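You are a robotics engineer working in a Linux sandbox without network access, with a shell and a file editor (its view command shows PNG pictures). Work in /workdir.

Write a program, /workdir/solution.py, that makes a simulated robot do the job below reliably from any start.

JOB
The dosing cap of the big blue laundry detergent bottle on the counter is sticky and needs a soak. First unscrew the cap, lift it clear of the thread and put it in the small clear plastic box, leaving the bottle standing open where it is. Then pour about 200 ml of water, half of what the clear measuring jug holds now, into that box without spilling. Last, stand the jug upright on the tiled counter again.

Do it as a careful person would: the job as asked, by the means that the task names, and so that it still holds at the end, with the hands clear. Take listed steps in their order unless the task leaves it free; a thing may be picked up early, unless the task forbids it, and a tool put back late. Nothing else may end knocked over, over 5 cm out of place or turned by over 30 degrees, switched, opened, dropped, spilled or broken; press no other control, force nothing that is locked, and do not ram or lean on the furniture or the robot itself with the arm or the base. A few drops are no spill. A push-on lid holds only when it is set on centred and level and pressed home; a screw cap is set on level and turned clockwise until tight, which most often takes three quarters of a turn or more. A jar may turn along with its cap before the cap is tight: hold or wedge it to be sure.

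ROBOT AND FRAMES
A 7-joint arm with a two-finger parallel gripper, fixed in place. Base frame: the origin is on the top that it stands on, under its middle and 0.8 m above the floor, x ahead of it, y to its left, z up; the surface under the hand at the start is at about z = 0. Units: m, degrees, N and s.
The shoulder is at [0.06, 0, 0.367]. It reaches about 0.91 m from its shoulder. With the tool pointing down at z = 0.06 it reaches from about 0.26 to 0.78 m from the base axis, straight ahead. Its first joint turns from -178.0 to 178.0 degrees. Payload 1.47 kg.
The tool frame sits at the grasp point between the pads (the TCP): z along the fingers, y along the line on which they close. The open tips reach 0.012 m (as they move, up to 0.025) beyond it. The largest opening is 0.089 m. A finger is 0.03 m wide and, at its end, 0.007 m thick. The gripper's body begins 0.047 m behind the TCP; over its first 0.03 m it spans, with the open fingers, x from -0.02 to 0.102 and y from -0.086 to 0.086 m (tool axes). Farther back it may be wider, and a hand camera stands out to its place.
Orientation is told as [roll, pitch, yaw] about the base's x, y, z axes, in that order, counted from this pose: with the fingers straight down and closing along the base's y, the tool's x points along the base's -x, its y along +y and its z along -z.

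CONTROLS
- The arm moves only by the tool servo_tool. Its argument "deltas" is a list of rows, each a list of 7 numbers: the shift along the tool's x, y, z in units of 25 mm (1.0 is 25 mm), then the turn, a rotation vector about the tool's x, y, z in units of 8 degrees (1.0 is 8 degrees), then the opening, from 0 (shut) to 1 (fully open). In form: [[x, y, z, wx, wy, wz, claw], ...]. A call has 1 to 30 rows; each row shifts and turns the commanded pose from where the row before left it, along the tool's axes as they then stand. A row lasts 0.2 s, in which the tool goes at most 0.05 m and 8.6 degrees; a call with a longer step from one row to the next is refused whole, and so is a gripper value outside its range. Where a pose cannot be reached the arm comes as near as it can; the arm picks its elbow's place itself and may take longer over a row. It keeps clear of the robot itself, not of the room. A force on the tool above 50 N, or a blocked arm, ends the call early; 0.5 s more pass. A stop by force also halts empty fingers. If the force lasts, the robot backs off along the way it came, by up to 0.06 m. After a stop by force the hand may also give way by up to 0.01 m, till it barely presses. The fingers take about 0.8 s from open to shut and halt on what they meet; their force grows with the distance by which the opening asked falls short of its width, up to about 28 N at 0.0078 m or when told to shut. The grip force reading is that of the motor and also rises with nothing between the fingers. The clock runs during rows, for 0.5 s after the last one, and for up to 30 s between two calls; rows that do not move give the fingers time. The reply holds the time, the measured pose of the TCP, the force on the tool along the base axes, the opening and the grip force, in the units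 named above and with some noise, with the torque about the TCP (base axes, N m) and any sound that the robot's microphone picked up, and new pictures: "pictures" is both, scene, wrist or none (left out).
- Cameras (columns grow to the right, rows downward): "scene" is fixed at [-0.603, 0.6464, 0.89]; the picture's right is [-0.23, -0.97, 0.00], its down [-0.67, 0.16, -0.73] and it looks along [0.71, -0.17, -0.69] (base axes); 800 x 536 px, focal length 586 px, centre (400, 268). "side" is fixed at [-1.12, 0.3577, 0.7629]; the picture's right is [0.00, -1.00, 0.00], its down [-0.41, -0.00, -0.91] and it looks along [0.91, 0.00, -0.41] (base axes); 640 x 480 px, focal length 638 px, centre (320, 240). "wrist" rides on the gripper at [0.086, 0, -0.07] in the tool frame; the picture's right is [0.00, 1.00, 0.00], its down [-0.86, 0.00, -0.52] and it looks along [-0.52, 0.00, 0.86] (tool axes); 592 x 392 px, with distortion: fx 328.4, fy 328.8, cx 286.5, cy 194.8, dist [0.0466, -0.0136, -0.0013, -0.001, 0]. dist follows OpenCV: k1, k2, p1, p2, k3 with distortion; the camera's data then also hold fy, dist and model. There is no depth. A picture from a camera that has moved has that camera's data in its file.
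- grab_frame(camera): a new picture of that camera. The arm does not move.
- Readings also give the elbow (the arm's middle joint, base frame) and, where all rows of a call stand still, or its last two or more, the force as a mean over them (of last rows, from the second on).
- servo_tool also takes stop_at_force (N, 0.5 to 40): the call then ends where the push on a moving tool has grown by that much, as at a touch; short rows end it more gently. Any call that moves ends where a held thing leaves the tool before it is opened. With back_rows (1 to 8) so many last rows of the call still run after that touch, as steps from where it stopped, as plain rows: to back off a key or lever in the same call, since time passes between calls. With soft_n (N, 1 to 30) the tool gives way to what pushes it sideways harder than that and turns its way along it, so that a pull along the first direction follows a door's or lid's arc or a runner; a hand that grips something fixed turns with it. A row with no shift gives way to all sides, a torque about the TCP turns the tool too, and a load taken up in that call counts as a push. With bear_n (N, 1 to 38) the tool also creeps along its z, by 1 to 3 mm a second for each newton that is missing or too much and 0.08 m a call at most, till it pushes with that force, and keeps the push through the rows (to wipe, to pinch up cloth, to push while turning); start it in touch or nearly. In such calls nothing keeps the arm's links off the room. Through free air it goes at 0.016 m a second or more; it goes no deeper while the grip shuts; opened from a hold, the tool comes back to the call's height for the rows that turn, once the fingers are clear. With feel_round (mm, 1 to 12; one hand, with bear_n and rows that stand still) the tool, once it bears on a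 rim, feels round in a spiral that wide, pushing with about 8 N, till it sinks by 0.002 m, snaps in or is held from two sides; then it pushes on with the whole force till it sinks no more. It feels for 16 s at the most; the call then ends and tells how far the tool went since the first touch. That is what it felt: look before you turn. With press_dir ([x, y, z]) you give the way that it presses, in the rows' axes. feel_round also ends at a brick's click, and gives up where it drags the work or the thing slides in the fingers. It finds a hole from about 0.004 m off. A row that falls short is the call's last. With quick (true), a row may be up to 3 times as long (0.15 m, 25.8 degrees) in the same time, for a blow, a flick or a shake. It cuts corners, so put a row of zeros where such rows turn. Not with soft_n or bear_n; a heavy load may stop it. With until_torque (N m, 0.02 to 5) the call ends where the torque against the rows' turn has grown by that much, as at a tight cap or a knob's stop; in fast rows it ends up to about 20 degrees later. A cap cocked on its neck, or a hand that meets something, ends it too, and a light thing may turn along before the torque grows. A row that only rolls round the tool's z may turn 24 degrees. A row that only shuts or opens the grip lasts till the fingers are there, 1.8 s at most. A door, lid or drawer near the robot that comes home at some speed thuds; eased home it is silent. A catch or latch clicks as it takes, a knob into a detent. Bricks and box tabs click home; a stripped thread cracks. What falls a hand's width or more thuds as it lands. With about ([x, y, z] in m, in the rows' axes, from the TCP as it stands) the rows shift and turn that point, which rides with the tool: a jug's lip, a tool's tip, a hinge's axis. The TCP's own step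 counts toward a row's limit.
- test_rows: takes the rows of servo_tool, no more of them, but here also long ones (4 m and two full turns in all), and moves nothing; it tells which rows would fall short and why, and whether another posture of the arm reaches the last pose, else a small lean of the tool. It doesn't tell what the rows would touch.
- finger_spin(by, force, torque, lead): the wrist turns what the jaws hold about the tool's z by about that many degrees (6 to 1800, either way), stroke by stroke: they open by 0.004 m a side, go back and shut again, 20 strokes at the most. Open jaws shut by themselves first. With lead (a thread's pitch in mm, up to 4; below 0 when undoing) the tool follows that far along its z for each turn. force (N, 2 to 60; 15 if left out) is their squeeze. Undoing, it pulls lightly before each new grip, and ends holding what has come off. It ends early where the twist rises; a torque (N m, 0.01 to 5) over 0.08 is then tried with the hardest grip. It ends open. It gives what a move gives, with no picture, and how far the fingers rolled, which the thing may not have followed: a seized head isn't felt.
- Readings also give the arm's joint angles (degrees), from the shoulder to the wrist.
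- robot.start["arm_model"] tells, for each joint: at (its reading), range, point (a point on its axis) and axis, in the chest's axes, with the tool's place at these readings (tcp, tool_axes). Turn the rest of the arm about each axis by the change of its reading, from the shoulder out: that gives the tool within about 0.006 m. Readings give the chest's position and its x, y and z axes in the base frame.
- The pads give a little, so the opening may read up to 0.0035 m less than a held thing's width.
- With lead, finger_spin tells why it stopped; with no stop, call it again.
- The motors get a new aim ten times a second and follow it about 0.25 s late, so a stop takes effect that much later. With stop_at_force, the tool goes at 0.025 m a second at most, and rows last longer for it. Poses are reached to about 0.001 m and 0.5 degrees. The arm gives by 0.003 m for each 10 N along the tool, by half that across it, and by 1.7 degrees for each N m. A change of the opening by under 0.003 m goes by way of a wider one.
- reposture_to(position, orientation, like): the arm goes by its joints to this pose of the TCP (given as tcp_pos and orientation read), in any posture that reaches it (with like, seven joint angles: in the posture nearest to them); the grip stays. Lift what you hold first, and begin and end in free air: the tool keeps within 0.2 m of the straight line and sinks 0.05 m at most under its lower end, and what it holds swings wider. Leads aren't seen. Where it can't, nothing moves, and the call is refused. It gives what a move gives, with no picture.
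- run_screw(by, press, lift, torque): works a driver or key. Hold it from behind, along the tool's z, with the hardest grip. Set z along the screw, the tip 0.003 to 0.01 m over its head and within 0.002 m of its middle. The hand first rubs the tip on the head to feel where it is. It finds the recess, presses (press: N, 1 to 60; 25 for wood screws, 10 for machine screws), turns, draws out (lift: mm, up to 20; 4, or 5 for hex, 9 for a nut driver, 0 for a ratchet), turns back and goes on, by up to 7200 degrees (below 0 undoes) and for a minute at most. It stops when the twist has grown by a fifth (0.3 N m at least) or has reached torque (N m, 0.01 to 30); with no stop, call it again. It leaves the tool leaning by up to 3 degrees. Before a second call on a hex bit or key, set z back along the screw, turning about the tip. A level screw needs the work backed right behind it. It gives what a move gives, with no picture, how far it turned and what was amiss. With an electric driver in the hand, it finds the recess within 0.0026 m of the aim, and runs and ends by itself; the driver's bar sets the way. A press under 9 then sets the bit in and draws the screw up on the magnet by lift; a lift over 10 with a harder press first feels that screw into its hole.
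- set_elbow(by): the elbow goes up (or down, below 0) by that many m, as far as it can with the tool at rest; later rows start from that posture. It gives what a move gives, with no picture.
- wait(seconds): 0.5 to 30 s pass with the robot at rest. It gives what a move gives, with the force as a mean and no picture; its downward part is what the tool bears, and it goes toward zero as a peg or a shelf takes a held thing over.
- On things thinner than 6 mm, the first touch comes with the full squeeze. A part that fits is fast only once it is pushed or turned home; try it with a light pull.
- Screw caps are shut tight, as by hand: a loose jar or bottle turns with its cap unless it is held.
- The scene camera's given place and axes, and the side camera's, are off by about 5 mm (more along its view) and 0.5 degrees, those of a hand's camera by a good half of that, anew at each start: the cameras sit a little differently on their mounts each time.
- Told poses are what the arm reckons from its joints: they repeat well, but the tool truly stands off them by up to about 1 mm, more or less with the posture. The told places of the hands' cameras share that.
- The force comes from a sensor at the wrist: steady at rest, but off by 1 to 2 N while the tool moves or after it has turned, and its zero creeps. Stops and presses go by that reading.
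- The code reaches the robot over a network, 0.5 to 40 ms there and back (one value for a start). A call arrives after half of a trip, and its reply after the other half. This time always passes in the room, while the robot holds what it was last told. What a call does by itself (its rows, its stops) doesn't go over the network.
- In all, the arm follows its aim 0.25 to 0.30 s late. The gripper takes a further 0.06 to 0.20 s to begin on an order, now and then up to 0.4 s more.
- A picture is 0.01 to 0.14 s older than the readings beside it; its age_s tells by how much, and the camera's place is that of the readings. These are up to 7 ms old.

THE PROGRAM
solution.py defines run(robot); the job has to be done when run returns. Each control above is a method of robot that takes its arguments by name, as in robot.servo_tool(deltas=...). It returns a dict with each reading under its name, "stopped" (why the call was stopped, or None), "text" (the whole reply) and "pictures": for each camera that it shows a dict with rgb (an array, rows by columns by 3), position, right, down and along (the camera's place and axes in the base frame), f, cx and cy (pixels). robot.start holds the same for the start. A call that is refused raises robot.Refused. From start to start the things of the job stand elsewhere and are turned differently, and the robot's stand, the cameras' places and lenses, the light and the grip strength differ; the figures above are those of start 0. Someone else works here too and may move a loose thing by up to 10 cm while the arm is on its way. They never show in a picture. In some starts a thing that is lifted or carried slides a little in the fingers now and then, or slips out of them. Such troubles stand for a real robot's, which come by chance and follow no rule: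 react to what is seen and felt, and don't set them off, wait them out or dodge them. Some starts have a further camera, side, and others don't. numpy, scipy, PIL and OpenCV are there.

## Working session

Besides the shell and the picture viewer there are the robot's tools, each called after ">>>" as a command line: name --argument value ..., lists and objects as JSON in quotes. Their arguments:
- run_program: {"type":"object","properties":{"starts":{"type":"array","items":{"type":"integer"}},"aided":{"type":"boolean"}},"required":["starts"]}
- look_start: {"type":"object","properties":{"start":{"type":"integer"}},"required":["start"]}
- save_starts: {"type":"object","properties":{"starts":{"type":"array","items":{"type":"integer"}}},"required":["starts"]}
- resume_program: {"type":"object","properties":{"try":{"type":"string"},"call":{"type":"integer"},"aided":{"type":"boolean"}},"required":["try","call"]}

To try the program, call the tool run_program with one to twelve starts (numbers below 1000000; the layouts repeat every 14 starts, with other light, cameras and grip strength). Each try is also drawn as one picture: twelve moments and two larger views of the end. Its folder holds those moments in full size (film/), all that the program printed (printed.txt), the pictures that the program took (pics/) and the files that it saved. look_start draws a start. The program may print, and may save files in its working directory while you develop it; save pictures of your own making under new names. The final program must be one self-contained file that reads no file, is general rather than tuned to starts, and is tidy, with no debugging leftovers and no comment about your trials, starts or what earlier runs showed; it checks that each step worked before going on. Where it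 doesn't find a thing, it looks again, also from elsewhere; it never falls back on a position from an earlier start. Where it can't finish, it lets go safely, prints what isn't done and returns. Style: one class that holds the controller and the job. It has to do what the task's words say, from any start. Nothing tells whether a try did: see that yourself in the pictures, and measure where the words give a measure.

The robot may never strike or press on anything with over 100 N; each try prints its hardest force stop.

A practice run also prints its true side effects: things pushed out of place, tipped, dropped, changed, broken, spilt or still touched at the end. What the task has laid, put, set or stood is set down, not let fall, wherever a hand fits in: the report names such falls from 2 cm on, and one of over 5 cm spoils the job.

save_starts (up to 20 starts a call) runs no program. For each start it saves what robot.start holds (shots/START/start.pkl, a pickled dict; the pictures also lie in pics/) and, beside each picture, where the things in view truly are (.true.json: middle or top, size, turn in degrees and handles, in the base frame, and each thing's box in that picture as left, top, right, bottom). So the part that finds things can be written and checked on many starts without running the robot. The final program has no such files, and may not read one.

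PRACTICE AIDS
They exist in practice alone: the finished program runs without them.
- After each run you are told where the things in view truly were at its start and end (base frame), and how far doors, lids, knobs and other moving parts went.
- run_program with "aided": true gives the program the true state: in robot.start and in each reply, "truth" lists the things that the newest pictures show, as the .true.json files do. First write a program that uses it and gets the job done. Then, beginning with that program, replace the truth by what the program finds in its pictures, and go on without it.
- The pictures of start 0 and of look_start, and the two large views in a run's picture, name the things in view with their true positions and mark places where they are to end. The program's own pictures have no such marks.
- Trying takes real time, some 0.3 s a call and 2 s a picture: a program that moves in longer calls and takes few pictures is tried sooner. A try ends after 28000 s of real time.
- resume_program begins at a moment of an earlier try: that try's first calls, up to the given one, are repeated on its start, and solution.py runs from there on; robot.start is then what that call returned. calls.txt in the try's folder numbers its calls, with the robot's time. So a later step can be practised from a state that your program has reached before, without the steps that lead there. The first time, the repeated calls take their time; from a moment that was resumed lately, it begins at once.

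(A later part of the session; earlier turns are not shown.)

```bash
cd /workdir; ls; ls runs | tail -15; cat runs/043_start507/printed.txt; echo; cat runs/043_start507/log.txt | cut -c1-220 | tail -120
```

```text
build.sh
dev
pics
runs
shots
solution.py
src
start0
040_start402
041_start402
042_start402
043_start500
043_start501
043_start502
043_start503
043_start504
043_start505
043_start506
043_start507
043_start508
043_start509
043_start510
043_start511
Looking again: the jug has slid down to the finger tips.
Done: the cap soaks in about 219 ml and the jug stands again.

sightings jug view (0.627 0.096 -87.750) 0.110 -> (((0.628 0.098 -87.750) 0.418) ((0.713 0.188 169.500) 0.097) ((0.556 0.025 93.000) 0.065) ((0.625 0.116 43.500) 0.111)) | 128.7 0.6891 0.0619 0.1947 o -4.4 24.8 -87.6 F -
still_there jug view -> True | 128.7 0.6891 0.0619 0.1947 o -4.4 24.8 -87.6 F -0.3 -0.4 0.4 M -0.03 -0.05 -0.04 op 0.034 0.0 q -15 46 19 76 12 66 -100 
follow (T(0.689 0.070 0.181)) 0.015 8.000 -> True | 132.1 0.6885 0.0699 0.1811 o -4.4 24.7 -87.7 F -0.4 -0.4 0.2 M -0.02 -0.05 -0.03 op 0.034 0.0 q -14 47 19 77 12 64 -100 
follow (T(0.683 0.098 0.122)) (stop_at_force 4) -> True | 135.2 0.6817 0.0967 0.1223 o -4.4 24.7 -87.7 F 0.0 0.1 0.0 M -0.01 -0.01 0.0 op 0.034 0.0 q -12 51 19 80 12 56 -100 
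load -> 0.040 | 136.4 0.6819 0.0965 0.1225 o -4.4 24.7 -87.7 F 0.0 0.2 -0.1 M -0.01 0.01 0.01 op 0.034 0.0 q -12 51 19 80 12 56 -100 
grip 0 -> 0.007 | 137.7 0.6821 0.0965 0.1223 o -3.9 24.7 -87.5 F 0.0 0.2 -0.1 M 0.0 -0.19 0.02 op 0.0068 27.5 q -12 51 19 81 12 56 -100 
follow (T(0.683 0.098 0.147)) 0.005 8.000 -> True | 139.9 0.6823 0.0966 0.1477 o -4.5 24.7 -87.8 F 0.1 -0.1 -6.4 M -0.15 -0.56 0.05 op 0.0068 27.6 q -12 49 19 80 12 59 -99 
load -> 5.630 | 141.0 0.6825 0.097 0.1477 o -4.4 24.7 -87.7 F 0.2 0.1 -5.5 M -0.01 -0.29 0.01 op 0.0068 27.7 q -12 49 19 80 12 59 -99 
follow (T(0.683 0.098 0.232)) 0.012 8.000 -> True | 143.6 0.6826 0.0978 0.2329 o -4.4 24.7 -87.7 F -0.1 0.3 -5.6 M 0.03 -0.13 0.0 op 0.0044 26.6 q -13 42 20 77 12 68 -96 
follow (T(0.423 0.292 0.232)) 0.020 5 -> True | 148.0 0.4224 0.2926 0.2322 o -4.8 25.0 -45.1 F 0.2 -0.4 -5.7 M 0.16 -0.06 -0.02 op 0.0044 26.1 q -6 18 37 116 14 61 -113 
look 21 wrist | 148.0 0.4224 0.2926 0.2322 o -4.8 25.0 -45.1 F 0.2 -0.4 -5.7 M 0.16 -0.06 -0.02 op 0.0044 26.1 q -6 18 37 116 14 61 -113 
PINCH 0.233 (92.147 113.458 32.339 1.986 -2.000 -89.642) tilt 7.648 | 148.0 0.4224 0.2926 0.2322 o -4.8 25.0 -45.1 F 0.2 -0.4 -5.7 M 0.16 -0.06 -0.02 op 0.0044 26.1 q -6 18 37 116 14 61 -113 
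PINCH 0.208 (91.717 129.976 25.035 -1.732 -0.333 -90.306) tilt 0.734 | 148.0 0.4224 0.2926 0.2322 o -4.8 25.0 -45.1 F 0.2 -0.4 -5.7 M 0.16 -0.06 -0.02 op 0.0044 26.1 q -6 18 37 116 14 61 -113 
PINCH 0.166 (93.927 117.843 12.104 0.548 -0.008 -89.620) tilt 12.919 | 148.0 0.4224 0.2926 0.2322 o -4.8 25.0 -45.1 F 0.2 -0.4 -5.7 M 0.16 -0.06 -0.02 op 0.0044 26.1 q -6 18 37 116 14 61 -113 
PINCH 0.275 (90.698 117.105 38.264 0.611 0.154 -88.967) tilt 13.227 | 148.0 0.4224 0.2926 0.2322 o -4.8 25.0 -45.1 F 0.2 -0.4 -5.7 M 0.16 -0.06 -0.02 op 0.0044 26.1 q -6 18 37 116 14 61 -113 
PINCH 0.148 (92.743 117.981 1.717 0.562 -0.048 -88.719) tilt 23.216 | 148.0 0.4224 0.2926 0.2322 o -4.8 25.0 -45.1 F 0.2 -0.4 -5.7 M 0.16 -0.06 -0.02 op 0.0044 26.1 q -6 18 37 116 14 61 -113 
look 22 wrist | 148.0 0.4224 0.2926 0.2322 o -4.8 25.0 -45.1 F 0.2 -0.4 -5.7 M 0.16 -0.06 -0.02 op 0.0044 26.1 q -6 18 37 116 14 61 -113 
sightings box view (0.315 0.347 12.600) 0.110 -> (((0.306 0.351 8.100) 0.344) ((0.308 0.372 8.100) 0.218) ((0.311 0.321 8.100) 0.260) ((0.201 0.345 178.200) 0.132)) | 148.0 0.4224 0.2926 0.2322 o -4.8 25.0 -45.1 F 0.2 -0
still_there box view -> True | 148.0 0.4224 0.2926 0.2322 o -4.8 25.0 -45.1 F 0.2 -0.4 -5.7 M 0.16 -0.06 -0.02 op 0.0044 26.1 q -6 18 37 116 14 61 -113 
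box_in_place T(0.382 0.254 0.110) -> True | 148.0 0.4224 0.2926 0.2322 o -4.8 25.0 -45.1 F 0.2 -0.4 -5.7 M 0.16 -0.06 -0.02 op 0.0044 26.1 q -6 18 37 116 14 61 -113 
follow (T(0.410 0.299 0.182)) 0.010 3 -> True | 160.4 0.4109 0.3032 0.1883 o -3.9 -3.4 -46.3 F 0.5 3.0 5.1 M 0.45 0.17 -0.04 op 0.0044 26.3 q 11 15 32 124 -16 48 -80 
look 23 wrist | 160.4 0.4109 0.3032 0.1883 o -3.9 -3.4 -46.3 F 0.5 3.0 5.1 M 0.45 0.17 -0.04 op 0.0044 26.3 q 11 15 32 124 -16 48 -80 
PINCH 0.267 (92.478 120.423 38.386 1.183 0.139 -89.196) tilt 41.746 | 160.4 0.4109 0.3032 0.1883 o -3.9 -3.4 -46.3 F 0.5 3.0 5.1 M 0.45 0.17 -0.04 op 0.0044 26.3 q 11 15 32 124 -16 48 -80 
PINCH 0.290 (91.513 140.872 38.348 1.360 0.160 -89.283) tilt 41.702 | 160.4 0.4109 0.3032 0.1883 o -3.9 -3.4 -46.3 F 0.5 3.0 5.1 M 0.45 0.17 -0.04 op 0.0044 26.3 q 11 15 32 124 -16 48 -80 
PINCH 0.216 (91.521 135.840 33.675 1.139 0.145 -89.223) tilt 37.046 | 160.4 0.4109 0.3032 0.1883 o -3.9 -3.4 -46.3 F 0.5 3.0 5.1 M 0.45 0.17 -0.04 op 0.0044 26.3 q 11 15 32 124 -16 48 -80 
PINCH 0.278 (89.979 127.297 51.300 1.210 0.111 -88.909) tilt 54.643 | 160.4 0.4109 0.3032 0.1883 o -3.9 -3.4 -46.3 F 0.5 3.0 5.1 M 0.45 0.17 -0.04 op 0.0044 26.3 q 11 15 32 124 -16 48 -80 
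PINCH 0.199 (89.155 122.702 15.226 1.317 -0.286 -88.674) tilt 18.679 | 160.4 0.4109 0.3032 0.1883 o -3.9 -3.4 -46.3 F 0.5 3.0 5.1 M 0.45 0.17 -0.04 op 0.0044 26.3 q 11 15 32 124 -16 48 -80 
follow (T(0.394 0.318 0.187)) 0.010 1.500 -> True | 170.8 0.3941 0.3183 0.1866 o -4.6 -11.8 -45.8 F 0.4 -0.7 -5.9 M 0.43 0.2 -0.01 op 0.0044 26.4 q 18 16 31 123 -26 51 -68 
load -> 5.870 | 171.9 0.3943 0.3184 0.187 o -4.5 -11.8 -45.8 F 0.3 -0.7 -5.9 M 0.43 0.18 0.0 op 0.0044 26.6 q 18 16 31 123 -26 51 -68 
follow (T(0.384 0.328 0.175)) 0.010 0.400 -> True | 179.5 0.3846 0.3296 0.1799 o -4.3 -24.3 -46.0 F -0.7 1.3 5.9 M 0.15 0.13 -0.02 op 0.0036 26.4 q 28 20 29 120 -38 59 -52 
follow (T(0.628 0.098 0.249)) 0.020 3 -> False | 180.7 0.3848 0.3278 0.1958 o -4.3 -24.4 -46.2 F 0.9 -0.5 -0.2 M 0.1 0.1 -0.03 op 0.0 22.7 q 27 18 29 120 -37 61 -54 stopped in row 4: the held thing left the tool; the com
grip 0.025 -> 0.025 | 181.9 0.3838 0.3269 0.1937 o -4.6 -24.4 -46.0 F 0.3 -0.8 -0.4 M 0.13 0.02 0.01 op 0.0249 0.0 q 27 18 29 120 -37 61 -54 
follow (T(0.369 0.352 0.259)) 0.020 -> True | 183.7 0.3675 0.3522 0.2585 o -4.5 -24.4 -46.0 F 0.2 -0.8 -0.6 M 0.11 -0.01 0.0 op 0.0249 0.0 q 29 14 32 114 -31 70 -57 
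follow (T(0.367 0.352 0.400)) 0.040 8.000 -> True | 185.4 0.3667 0.3521 0.3982 o -4.6 -24.3 -45.9 F 0.5 -0.8 -0.5 M 0.13 0.04 -0.01 op 0.0249 0.1 q 29 6 34 100 -25 88 -67 
grip 0.089 -> 0.088 | 187.0 0.3672 0.352 0.398 o -4.6 -24.4 -45.9 F 0.5 -0.7 -0.4 M 0.1 0.04 -0.01 op 0.0883 0.1 q 29 7 34 100 -25 88 -67 
reposture (9.761 -4.093 0.000 116.213 0.006 47.872 -0.007) -> None | 189.2 0.586 0.0901 0.3999 o 0.0 20.0 -170.4 F 0.5 0.3 -0.2 M -0.02 0.03 -0.02 op 0.0883 0.1 q 2 -4 7 116 1 48 0 
follow (T(0.586 0.090 0.280)) 0.040 8.000 -> True | 190.8 0.586 0.0904 0.2801 o 0.1 20.0 -170.2 F 0.4 0.2 0.0 M 0.0 0.04 0.0 op 0.0883 0.1 q 2 4 7 128 -1 28 1 
look 24 wrist | 190.8 0.586 0.0904 0.2801 o 0.1 20.0 -170.2 F 0.4 0.2 0.0 M 0.0 0.04 0.0 op 0.0883 0.1 q 2 4 7 128 -1 28 1 
sightings jug view (0.628 0.098 -87.750) 0.350 -> (((0.719 0.185 50.250) 0.125) ((0.471 0.260 -28.500) 0.207) ((0.634 0.239 79.500) 0.069) ((0.541 0.123 150.000) 0.073)) | 190.8 0.586 0.0904 0.2801 o 0.1 20.0 -170.2 F 0.
look 25 scene | 190.8 0.586 0.0904 0.2801 o 0.1 20.0 -170.2 F 0.4 0.2 0.0 M 0.0 0.04 0.0 op 0.0883 0.1 q 2 4 7 128 -1 28 1 
sightings jug view -> (((0.459 0.258 -28.500) 0.285) ((0.271 0.739 -153.000) 0.180) ((0.385 0.685 90.000) 0.140) ((0.343 0.707 51.000) 0.173)) | 190.8 0.586 0.0904 0.2801 o 0.1 20.0 -170.2 F 0.4 0.2 0.0 M 0.0 0.04 0.0 op
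look 26 side | 190.8 0.586 0.0904 0.2801 o 0.1 20.0 -170.2 F 0.4 0.2 0.0 M 0.0 0.04 0.0 op 0.0883 0.1 q 2 4 7 128 -1 28 1 
sightings jug view -> (((0.463 0.280 -27.750) 0.273) ((0.159 -0.081 5.250) 0.153) ((0.424 0.097 138.750) 0.102) ((0.253 -0.157 150.000) 0.102)) | 190.8 0.586 0.0904 0.2801 o 0.1 20.0 -170.2 F 0.4 0.2 0.0 M 0.0 0.04 0.0 o
follow (T(0.628 0.064 0.460)) 0.040 8.000 -> True | 199.7 0.6278 0.0646 0.4598 o 0.1 20.1 -90.3 F 0.2 -0.3 -0.2 M 0.05 0.03 0.0 op 0.0883 0.1 q -8 19 8 73 18 88 -91 
look 27 wrist | 199.7 0.6278 0.0646 0.4598 o 0.1 20.1 -90.3 F 0.2 -0.3 -0.2 M 0.05 0.03 0.0 op 0.0883 0.1 q -8 19 8 73 18 88 -91 
sightings jug view (0.628 0.098 -87.750) 0.350 -> (((0.472 0.262 -27.750) 0.289) ((0.816 0.234 128.250) 0.159) ((0.971 0.235 54.750) 0.126) ((0.300 0.126 142.500) 0.132)) | 199.7 0.6278 0.0646 0.4598 o 0.1 20.1 -90.3 F 0
locate jug 0.280 -> view | 199.7 0.6278 0.0646 0.4598 o 0.1 20.1 -90.3 F 0.2 -0.3 -0.2 M 0.05 0.03 0.0 op 0.0883 0.1 q -8 19 8 73 18 88 -91 
reposture (27.027 -19.867 0.000 130.946 10.875 51.230 -30.973) -> None | 205.0 0.4447 0.2257 0.4002 o 0.0 20.1 -127.6 F 0.2 0.1 -0.1 M 0.02 0.02 0.02 op 0.0883 0.1 q 26 -20 0 131 11 51 -31 
follow (T(0.444 0.227 0.240)) 0.040 8.000 -> True | 207.8 0.4433 0.2274 0.2398 o 0.0 20.0 -127.5 F 0.3 0.1 -0.1 M 0.02 0.02 0.01 op 0.0883 0.1 q 30 -7 0 146 20 23 -40 
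look 28 wrist | 207.8 0.4433 0.2274 0.2398 o 0.0 20.0 -127.5 F 0.3 0.1 -0.1 M 0.02 0.02 0.01 op 0.0883 0.1 q 30 -7 0 146 20 23 -40 
sightings jug view (0.472 0.262 -27.750) 0.110 -> (((0.471 0.262 -28.500) 0.529) ((0.478 0.293 144.000) 0.085) ((0.502 0.263 55.500) 0.083) ((0.464 0.243 -17.250) 0.084)) | 207.8 0.4433 0.2274 0.2398 o 0.0 20.0 -127.5 F 
still_there jug view -> True | 207.8 0.4433 0.2274 0.2398 o 0.0 20.0 -127.5 F 0.3 0.1 -0.1 M 0.02 0.02 0.01 op 0.0883 0.1 q 30 -7 0 146 20 23 -40 
WATER (394.940 0.052) | 207.8 0.4433 0.2274 0.2398 o 0.0 20.0 -127.5 F 0.3 0.1 -0.1 M 0.02 0.02 0.01 op 0.0883 0.1 q 30 -7 0 146 20 23 -40 
read_jug -> 394.940 | 207.8 0.4433 0.2274 0.2398 o 0.0 20.0 -127.5 F 0.3 0.1 -0.1 M 0.02 0.02 0.01 op 0.0883 0.1 q 30 -7 0 146 20 23 -40 
grip 0.089 -> 0.088 | 209.9 0.4434 0.2274 0.2399 o 0.0 20.0 -127.5 F 0.2 0.1 -0.2 M 0.0 0.01 0.01 op 0.0883 0.2 q 30 -6 0 146 20 23 -40 
follow (T(0.309 0.355 0.280)) 0.040 8.000 -> True | 212.0 0.3079 0.3556 0.2804 o 0.2 10.0 -125.1 F 0.3 0.0 -0.5 M 0.04 0.01 0.01 op 0.0883 0.1 q 35 -11 20 139 5 41 -4 
look 29 wrist | 212.0 0.3079 0.3556 0.2804 o 0.2 10.0 -125.1 F 0.3 0.0 -0.5 M 0.04 0.01 0.01 op 0.0883 0.1 q 35 -11 20 139 5 41 -4 
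sightings box view (0.306 0.351 8.100) 0.350 -> (((0.295 0.347 175.200) 0.396) ((0.292 0.318 -3.900) 0.256) ((0.438 0.051 2.700) 0.167) ((0.296 0.366 175.500) 0.277)) | 212.0 0.3079 0.3556 0.2804 o 0.2 10.0 -125.1 F 0.3 
locate box 0.280 -> view | 212.0 0.3079 0.3556 0.2804 o 0.2 10.0 -125.1 F 0.3 0.0 -0.5 M 0.04 0.01 0.01 op 0.0883 0.1 q 35 -11 20 139 5 41 -4 
sightings cap view -> (((0.298 0.359 0.000) 0.952)) | 212.0 0.3079 0.3556 0.2804 o 0.2 10.0 -125.1 F 0.3 0.0 -0.5 M 0.04 0.01 0.01 op 0.0883 0.1 q 35 -11 20 139 5 41 -4 
cap_in_box -> (-0.002 -0.013) | 212.0 0.3079 0.3556 0.2804 o 0.2 10.0 -125.1 F 0.3 0.0 -0.5 M 0.04 0.01 0.01 op 0.0883 0.1 q 35 -11 20 139 5 41 -4 
cap_in_box -> (-0.002 -0.013) | 212.0 0.3079 0.3556 0.2804 o 0.2 10.0 -125.1 F 0.3 0.0 -0.5 M 0.04 0.01 0.01 op 0.0883 0.1 q 35 -11 20 139 5 41 -4 
look 30 scene | 212.0 0.3079 0.3556 0.2804 o 0.2 10.0 -125.1 F 0.3 0.0 -0.5 M 0.04 0.01 0.01 op 0.0883 0.1 q 35 -11 20 139 5 41 -4 
plan_pour (view) -> ((92 0.113 25 0 0 -90) (T(0.366 0.271 0.110)) 330) | 212.0 0.3079 0.3556 0.2804 o 0.2 10.0 -125.1 F 0.3 0.0 -0.5 M 0.04 0.01 0.01 op 0.0883 0.1 q 35 -11 20 139 5 41 -4 
grip 0.034 -> 0.034 | 216.3 0.3082 0.3556 0.2805 o 0.2 10.0 -125.0 F 0.3 -0.1 -0.2 M 0.06 0.0 0.01 op 0.034 0.0 q 35 -11 20 139 5 41 -4 
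follow (T(0.532 0.298 0.194)) 0.040 8.000 -> True | 219.9 0.5309 0.2992 0.1945 o -4.6 24.9 -28.6 F -0.5 -0.7 -0.2 M 0.06 -0.05 -0.06 op 0.034 0.1 q 20 40 8 82 13 77 -131 
look 31 wrist | 219.9 0.5309 0.2992 0.1945 o -4.6 24.9 -28.6 F -0.5 -0.7 -0.2 M 0.06 -0.05 -0.06 op 0.034 0.1 q 20 40 8 82 13 77 -131 
sightings jug view (0.471 0.262 -28.500) 0.110 -> (((0.470 0.263 -30.000) 0.365) ((0.458 0.235 150.000) 0.079) ((0.480 0.191 139.500) 0.074) ((0.465 0.284 49.500) 0.096)) | 219.9 0.5309 0.2992 0.1945 o -4.6 24.9 -28.6 F 
still_there jug view -> True | 219.9 0.5309 0.2992 0.1945 o -4.6 24.9 -28.6 F -0.5 -0.7 -0.2 M 0.06 -0.05 -0.06 op 0.034 0.1 q 20 40 8 82 13 77 -131 
follow (T(0.525 0.300 0.181)) 0.015 8.000 -> True | 222.4 0.5248 0.3022 0.1807 o -4.6 24.9 -29.8 F -0.2 -0.6 -0.2 M 0.06 -0.02 -0.04 op 0.034 0.1 q 20 40 8 85 13 74 -130 
follow (T(0.499 0.310 0.122)) (stop_at_force 4) -> True | 225.6 0.4983 0.3112 0.1221 o -4.7 24.9 -29.8 F 0.1 -0.1 0.0 M 0.02 0.01 0.0 op 0.034 0.1 q 21 42 9 92 14 64 -131 
load -> -0.000 | 226.7 0.4987 0.3109 0.1224 o -4.6 24.9 -29.8 F 0.2 -0.2 0.0 M 0.02 0.02 0.0 op 0.034 0.0 q 21 42 9 92 14 64 -131 
grip 0 -> 0.007 | 227.8 0.4988 0.311 0.1222 o -4.1 24.9 -29.6 F 0.3 0.3 -0.1 M 0.25 -0.12 0.01 op 0.0072 28.1 q 21 42 9 93 14 64 -131 
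follow (T(0.499 0.310 0.147)) 0.005 8.000 -> True | 230.0 0.4981 0.3104 0.1476 o -4.3 25.1 -29.7 F -0.1 0.1 -5.7 M 0.24 -0.14 0.0 op 0.0072 27.8 q 20 39 9 93 14 67 -130 
load -> 5.780 | 231.1 0.4983 0.3103 0.1475 o -4.3 25.1 -29.7 F 0.0 -0.1 -5.7 M 0.28 -0.13 -0.01 op 0.0072 28.3 q 20 39 9 93 14 67 -130 
follow (T(0.499 0.310 0.232)) 0.012 8.000 -> True | 233.7 0.4985 0.3113 0.2324 o -4.3 25.1 -29.7 F 0.0 0.3 -5.7 M 0.24 -0.15 0.01 op 0.0072 27.7 q 19 32 10 89 14 77 -127 
follow (T(0.395 0.318 0.232)) 0.020 5 -> True | 236.0 0.3942 0.3196 0.2324 o -4.5 25.0 -29.8 F 0.0 0.2 -5.7 M 0.35 -0.17 -0.03 op 0.0072 28.2 q 23 16 12 113 18 67 -126 
look 32 wrist | 236.0 0.3942 0.3196 0.2324 o -4.5 25.0 -29.8 F 0.0 0.2 -5.7 M 0.35 -0.17 -0.03 op 0.0072 28.2 q 23 16 12 113 18 67 -126 
PINCH 0.518 (92.761 113.738 24.808 -1.717 -0.279 -90.521) tilt 0.500 | 236.0 0.3942 0.3196 0.2324 o -4.5 25.0 -29.8 F 0.0 0.2 -5.7 M 0.35 -0.17 -0.03 op 0.0072 28.2 q 23 16 12 113 18 67 -126 
look 33 wrist | 236.0 0.3942 0.3196 0.2324 o -4.5 25.0 -29.8 F 0.0 0.2 -5.7 M 0.35 -0.17 -0.03 op 0.0072 28.2 q 23 16 12 113 18 67 -126 
sightings box view (0.295 0.347 175.200) 0.110 -> (((0.292 0.350 175.800) 0.355) ((0.294 0.375 175.800) 0.260) ((0.290 0.324 176.400) 0.259) ((0.275 0.349 162.900) 0.109)) | 236.0 0.3942 0.3196 0.2324 o -4.5 25.0 -29.8 F
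still_there box view -> True | 236.0 0.3942 0.3196 0.2324 o -4.5 25.0 -29.8 F 0.0 0.2 -5.7 M 0.35 -0.17 -0.03 op 0.0072 28.2 q 23 16 12 113 18 67 -126 
box_in_place T(0.366 0.271 0.110) -> True | 236.0 0.3942 0.3196 0.2324 o -4.5 25.0 -29.8 F 0.0 0.2 -5.7 M 0.35 -0.17 -0.03 op 0.0072 28.2 q 23 16 12 113 18 67 -126 
follow (T(0.389 0.322 0.177)) 0.010 3 -> True | 241.8 0.3884 0.324 0.1778 o -4.7 -17.0 -29.4 F 0.3 -0.2 -5.8 M 0.45 0.09 0.01 op 0.0072 27.8 q 42 14 9 127 -28 45 -78 
look 34 wrist | 241.8 0.3884 0.324 0.1778 o -4.7 -17.0 -29.4 F 0.3 -0.2 -5.8 M 0.45 0.09 0.01 op 0.0072 27.8 q 42 14 9 127 -28 45 -78 
PINCH 0.495 (91.286 112.424 24.727 -0.946 -0.408 -89.587) tilt 41.710 | 241.8 0.3884 0.324 0.1778 o -4.7 -17.0 -29.4 F 0.3 -0.2 -5.8 M 0.45 0.09 0.01 op 0.0072 27.8 q 42 14 9 127 -28 45 -78 
follow (T(0.385 0.325 0.168)) 0.010 1.500 -> True | 245.5 0.3837 0.3265 0.1681 o -4.5 -25.1 -29.6 F 0.6 -0.8 -5.8 M 0.55 0.15 0.02 op 0.0072 28.1 q 47 15 8 128 -39 47 -65 
load -> 5.790 | 246.6 0.3837 0.3264 0.1684 o -4.4 -25.1 -29.6 F 0.5 -0.3 -5.9 M 0.48 0.11 0.01 op 0.0072 27.9 q 47 15 8 128 -39 47 -65 
follow (T(0.376 0.330 0.161)) 0.010 0.400 -> True | 254.2 0.3753 0.3312 0.1617 o -4.5 -36.9 -29.6 F 0.6 -0.1 -4.9 M 0.39 0.13 -0.02 op 0.0072 28.0 q 54 19 7 126 -51 54 -50 
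load 3 -> 4.680 | 257.7 0.3753 0.3311 0.1618 o -4.5 -37.0 -29.6 F 0.5 -0.2 -4.6 M 0.38 0.11 -0.01 op 0.0072 27.8 q 54 19 7 126 -51 54 -50 
look 35 wrist | 257.7 0.3753 0.3311 0.1618 o -4.5 -37.0 -29.6 F 0.5 -0.2 -4.6 M 0.38 0.11 -0.01 op 0.0072 27.8 q 54 19 7 126 -51 54 -50 
PINCH 0.473 (94.867 112.913 24.712 -0.898 -0.436 -90.267) tilt 61.649 | 257.7 0.3753 0.3311 0.1618 o -4.5 -37.0 -29.6 F 0.5 -0.2 -4.6 M 0.38 0.11 -0.01 op 0.0072 27.8 q 54 19 7 126 -51 54 -50 
follow (T(0.373 0.332 0.163)) 0.010 0.400 -> True | 262.0 0.3725 0.3331 0.1635 o -5.8 -40.7 -28.2 F 0.8 -0.2 -4.0 M 0.38 0.15 -0.02 op 0.0072 28.1 q 56 20 7 125 -53 58 -48 
load 5 -> 3.900 | 267.5 0.3725 0.3332 0.1635 o -5.8 -40.7 -28.2 F 0.8 -0.4 -3.7 M 0.35 0.12 0.0 op 0.0072 27.9 q 56 20 7 125 -53 58 -48 
look 36 wrist | 267.5 0.3725 0.3332 0.1635 o -5.8 -40.7 -28.2 F 0.8 -0.4 -3.7 M 0.35 0.12 0.0 op 0.0072 27.9 q 56 20 7 125 -53 58 -48 
PINCH 0.465 (93.548 110.158 24.947 -0.712 -0.410 -89.465) tilt 65.653 | 267.5 0.3725 0.3332 0.1635 o -5.8 -40.7 -28.2 F 0.8 -0.4 -3.7 M 0.35 0.12 0.0 op 0.0072 27.9 q 56 20 7 125 -53 58 -48 
follow (T(0.387 0.323 0.170)) 0.010 3 -> True | 271.4 0.387 0.3244 0.1704 o -5.4 -20.4 -28.2 F 0.5 0.0 -3.7 M 0.28 0.11 0.0 op 0.0072 28.1 q 43 15 9 127 -34 46 -73 
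look 37 wrist | 271.4 0.387 0.3244 0.1704 o -5.4 -20.4 -28.2 F 0.5 0.0 -3.7 M 0.28 0.11 0.0 op 0.0072 28.1 q 43 15 9 127 -34 46 -73 
PINCH 0.506 (94.306 110.688 24.799 -1.219 -0.510 -89.593) tilt 45.203 | 271.4 0.387 0.3244 0.1704 o -5.4 -20.4 -28.2 F 0.5 0.0 -3.7 M 0.28 0.11 0.0 op 0.0072 28.1 q 43 15 9 127 -34 46 -73 
follow (T(0.391 0.321 0.230)) 0.010 3 -> True | 277.3 0.3905 0.3221 0.2304 o -4.2 24.7 -27.6 F -0.1 -0.1 -3.6 M 0.17 -0.1 0.0 op 0.0072 28.4 q 22 17 15 113 17 67 -126 
follow (T(0.497 0.310 0.230)) 0.020 5 -> True | 279.5 0.4972 0.3108 0.2304 o -3.7 24.6 -27.4 F 0.3 0.1 -3.6 M 0.18 -0.09 0.01 op 0.0072 28.2 q 20 32 10 90 13 76 -129 
follow (T(0.497 0.310 0.155)) 0.012 8.000 -> True | 281.8 0.4964 0.3107 0.1555 o -3.7 24.6 -27.3 F 0.1 -0.2 -3.3 M 0.18 -0.08 0.0 op 0.0072 27.7 q 20 38 10 93 13 67 -131 
look 38 wrist | 281.8 0.4964 0.3107 0.1555 o -3.7 24.6 -27.3 F 0.1 -0.2 -3.3 M 0.18 -0.08 0.0 op 0.0072 27.7 q 20 38 10 93 13 67 -131 
PINCH 0.553 (91.809 112.918 25.170 -0.775 -0.109 -88.721) tilt 0.775 | 281.8 0.4964 0.3107 0.1555 o -3.7 24.6 -27.3 F 0.1 -0.2 -3.3 M 0.18 -0.08 0.0 op 0.0072 27.7 q 20 38 10 93 13 67 -131 
follow (T(0.498 0.309 0.136)) 0.005 2 -> True | 285.1 0.4975 0.3106 0.1367 o -4.2 25.0 -28.0 F 0.1 -0.3 -3.2 M 0.2 -0.1 -0.01 op 0.0068 27.9 q 20 40 10 92 13 66 -131 
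follow (T(0.498 0.309 0.101)) 0.003 (stop_at_force 4) -> False | 286.6 0.4977 0.3111 0.1287 o -4.2 24.9 -28.0 F 0.0 0.7 -2.0 M 0.12 -0.13 0.01 op 0.0068 27.8 q 20 41 10 92 13 65 -131 stopped in row 5: the force on the to
grip 0.034 -> 0.034 | 287.8 0.4977 0.3111 0.1287 o -4.2 24.9 -28.0 F 0.0 0.3 -0.1 M -0.04 0.01 0.0 op 0.0344 0.0 q 20 41 10 92 13 65 -131 
follow (T(0.530 0.301 0.201)) 0.020 8.000 -> True | 289.6 0.5298 0.3001 0.2005 o -4.2 24.9 -28.0 F -0.3 0.0 -0.2 M 0.0 -0.02 -0.01 op 0.0344 0.1 q 18 39 10 83 11 77 -130 
grip 0.089 -> 0.089 | 291.1 0.5297 0.3002 0.201 o -4.2 24.9 -28.0 F -0.2 0.2 -0.1 M -0.02 -0.02 0.01 op 0.0887 0.1 q 18 39 10 83 11 77 -130 
follow (T(0.434 0.240 0.280)) 0.040 8.000 -> True | 295.4 0.4333 0.2399 0.2798 o 0.0 20.2 -147.5 F 0.3 1.2 -0.1 M -0.12 0.04 -0.04 op 0.0887 0.0 q 16 -14 17 146 8 27 -6 
look 39 wrist | 295.4 0.4333 0.2399 0.2798 o 0.0 20.2 -147.5 F 0.3 1.2 -0.1 M -0.12 0.04 -0.04 op 0.0887 0.0 q 16 -14 17 146 8 27 -6 
sightings jug view (0.470 0.263 -30.000) 0.350 -> (((0.468 0.267 -33.750) 0.544) ((0.305 0.381 36.000) 0.104) ((0.501 0.270 57.750) 0.096) ((0.488 0.300 -43.500) 0.102)) | 295.4 0.4333 0.2399 0.2798 o 0.0 20.2 -147.5 F 0
locate jug 0.280 -> view | 295.4 0.4333 0.2399 0.2798 o 0.0 20.2 -147.5 F 0.3 1.2 -0.1 M -0.12 0.04 -0.04 op 0.0887 0.0 q 16 -14 17 146 8 27 -6 
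follow (T(0.441 0.232 0.240)) 0.040 8.000 -> True | 298.8 0.4405 0.2309 0.2401 o 0.0 19.9 -126.6 F 0.1 0.9 0.0 M -0.08 0.01 -0.03 op 0.0887 0.1 q 23 -7 7 146 22 23 -42 
look 40 wrist | 298.8 0.4405 0.2309 0.2401 o 0.0 19.9 -126.6 F 0.1 0.9 0.0 M -0.08 0.01 -0.03 op 0.0887 0.1 q 23 -7 7 146 22 23 -42 
sightings jug view (0.468 0.267 -33.750) 0.110 -> (((0.467 0.268 -33.750) 0.526) ((0.517 0.271 -9.000) 0.067) ((0.399 0.331 49.500) 0.078) ((0.461 0.242 -156.000) 0.066)) | 298.8 0.4405 0.2309 0.2401 o 0.0 19.9 -126.6 F 
still_there jug view -> True | 298.8 0.4405 0.2309 0.2401 o 0.0 19.9 -126.6 F 0.1 0.9 0.0 M -0.08 0.01 -0.03 op 0.0887 0.1 q 23 -7 7 146 22 23 -42 
WATER (177.587 0.047) | 298.8 0.4405 0.2309 0.2401 o 0.0 19.9 -126.6 F 0.1 0.9 0.0 M -0.08 0.01 -0.03 op 0.0887 0.1 q 23 -7 7 146 22 23 -42 
read_jug -> 177.587 | 298.8 0.4405 0.2309 0.2401 o 0.0 19.9 -126.6 F 0.1 0.9 0.0 M -0.08 0.01 -0.03 op 0.0887 0.1 q 23 -7 7 146 22 23 -42 
follow (T(0.441 0.231 0.400)) 0.040 8.000 -> True | 302.6 0.4397 0.2303 0.3996 o 0.1 20.0 -126.7 F 0.7 1.0 -0.2 M -0.09 0.08 -0.01 op 0.0887 0.0 q 20 -20 7 131 14 52 -34 
```

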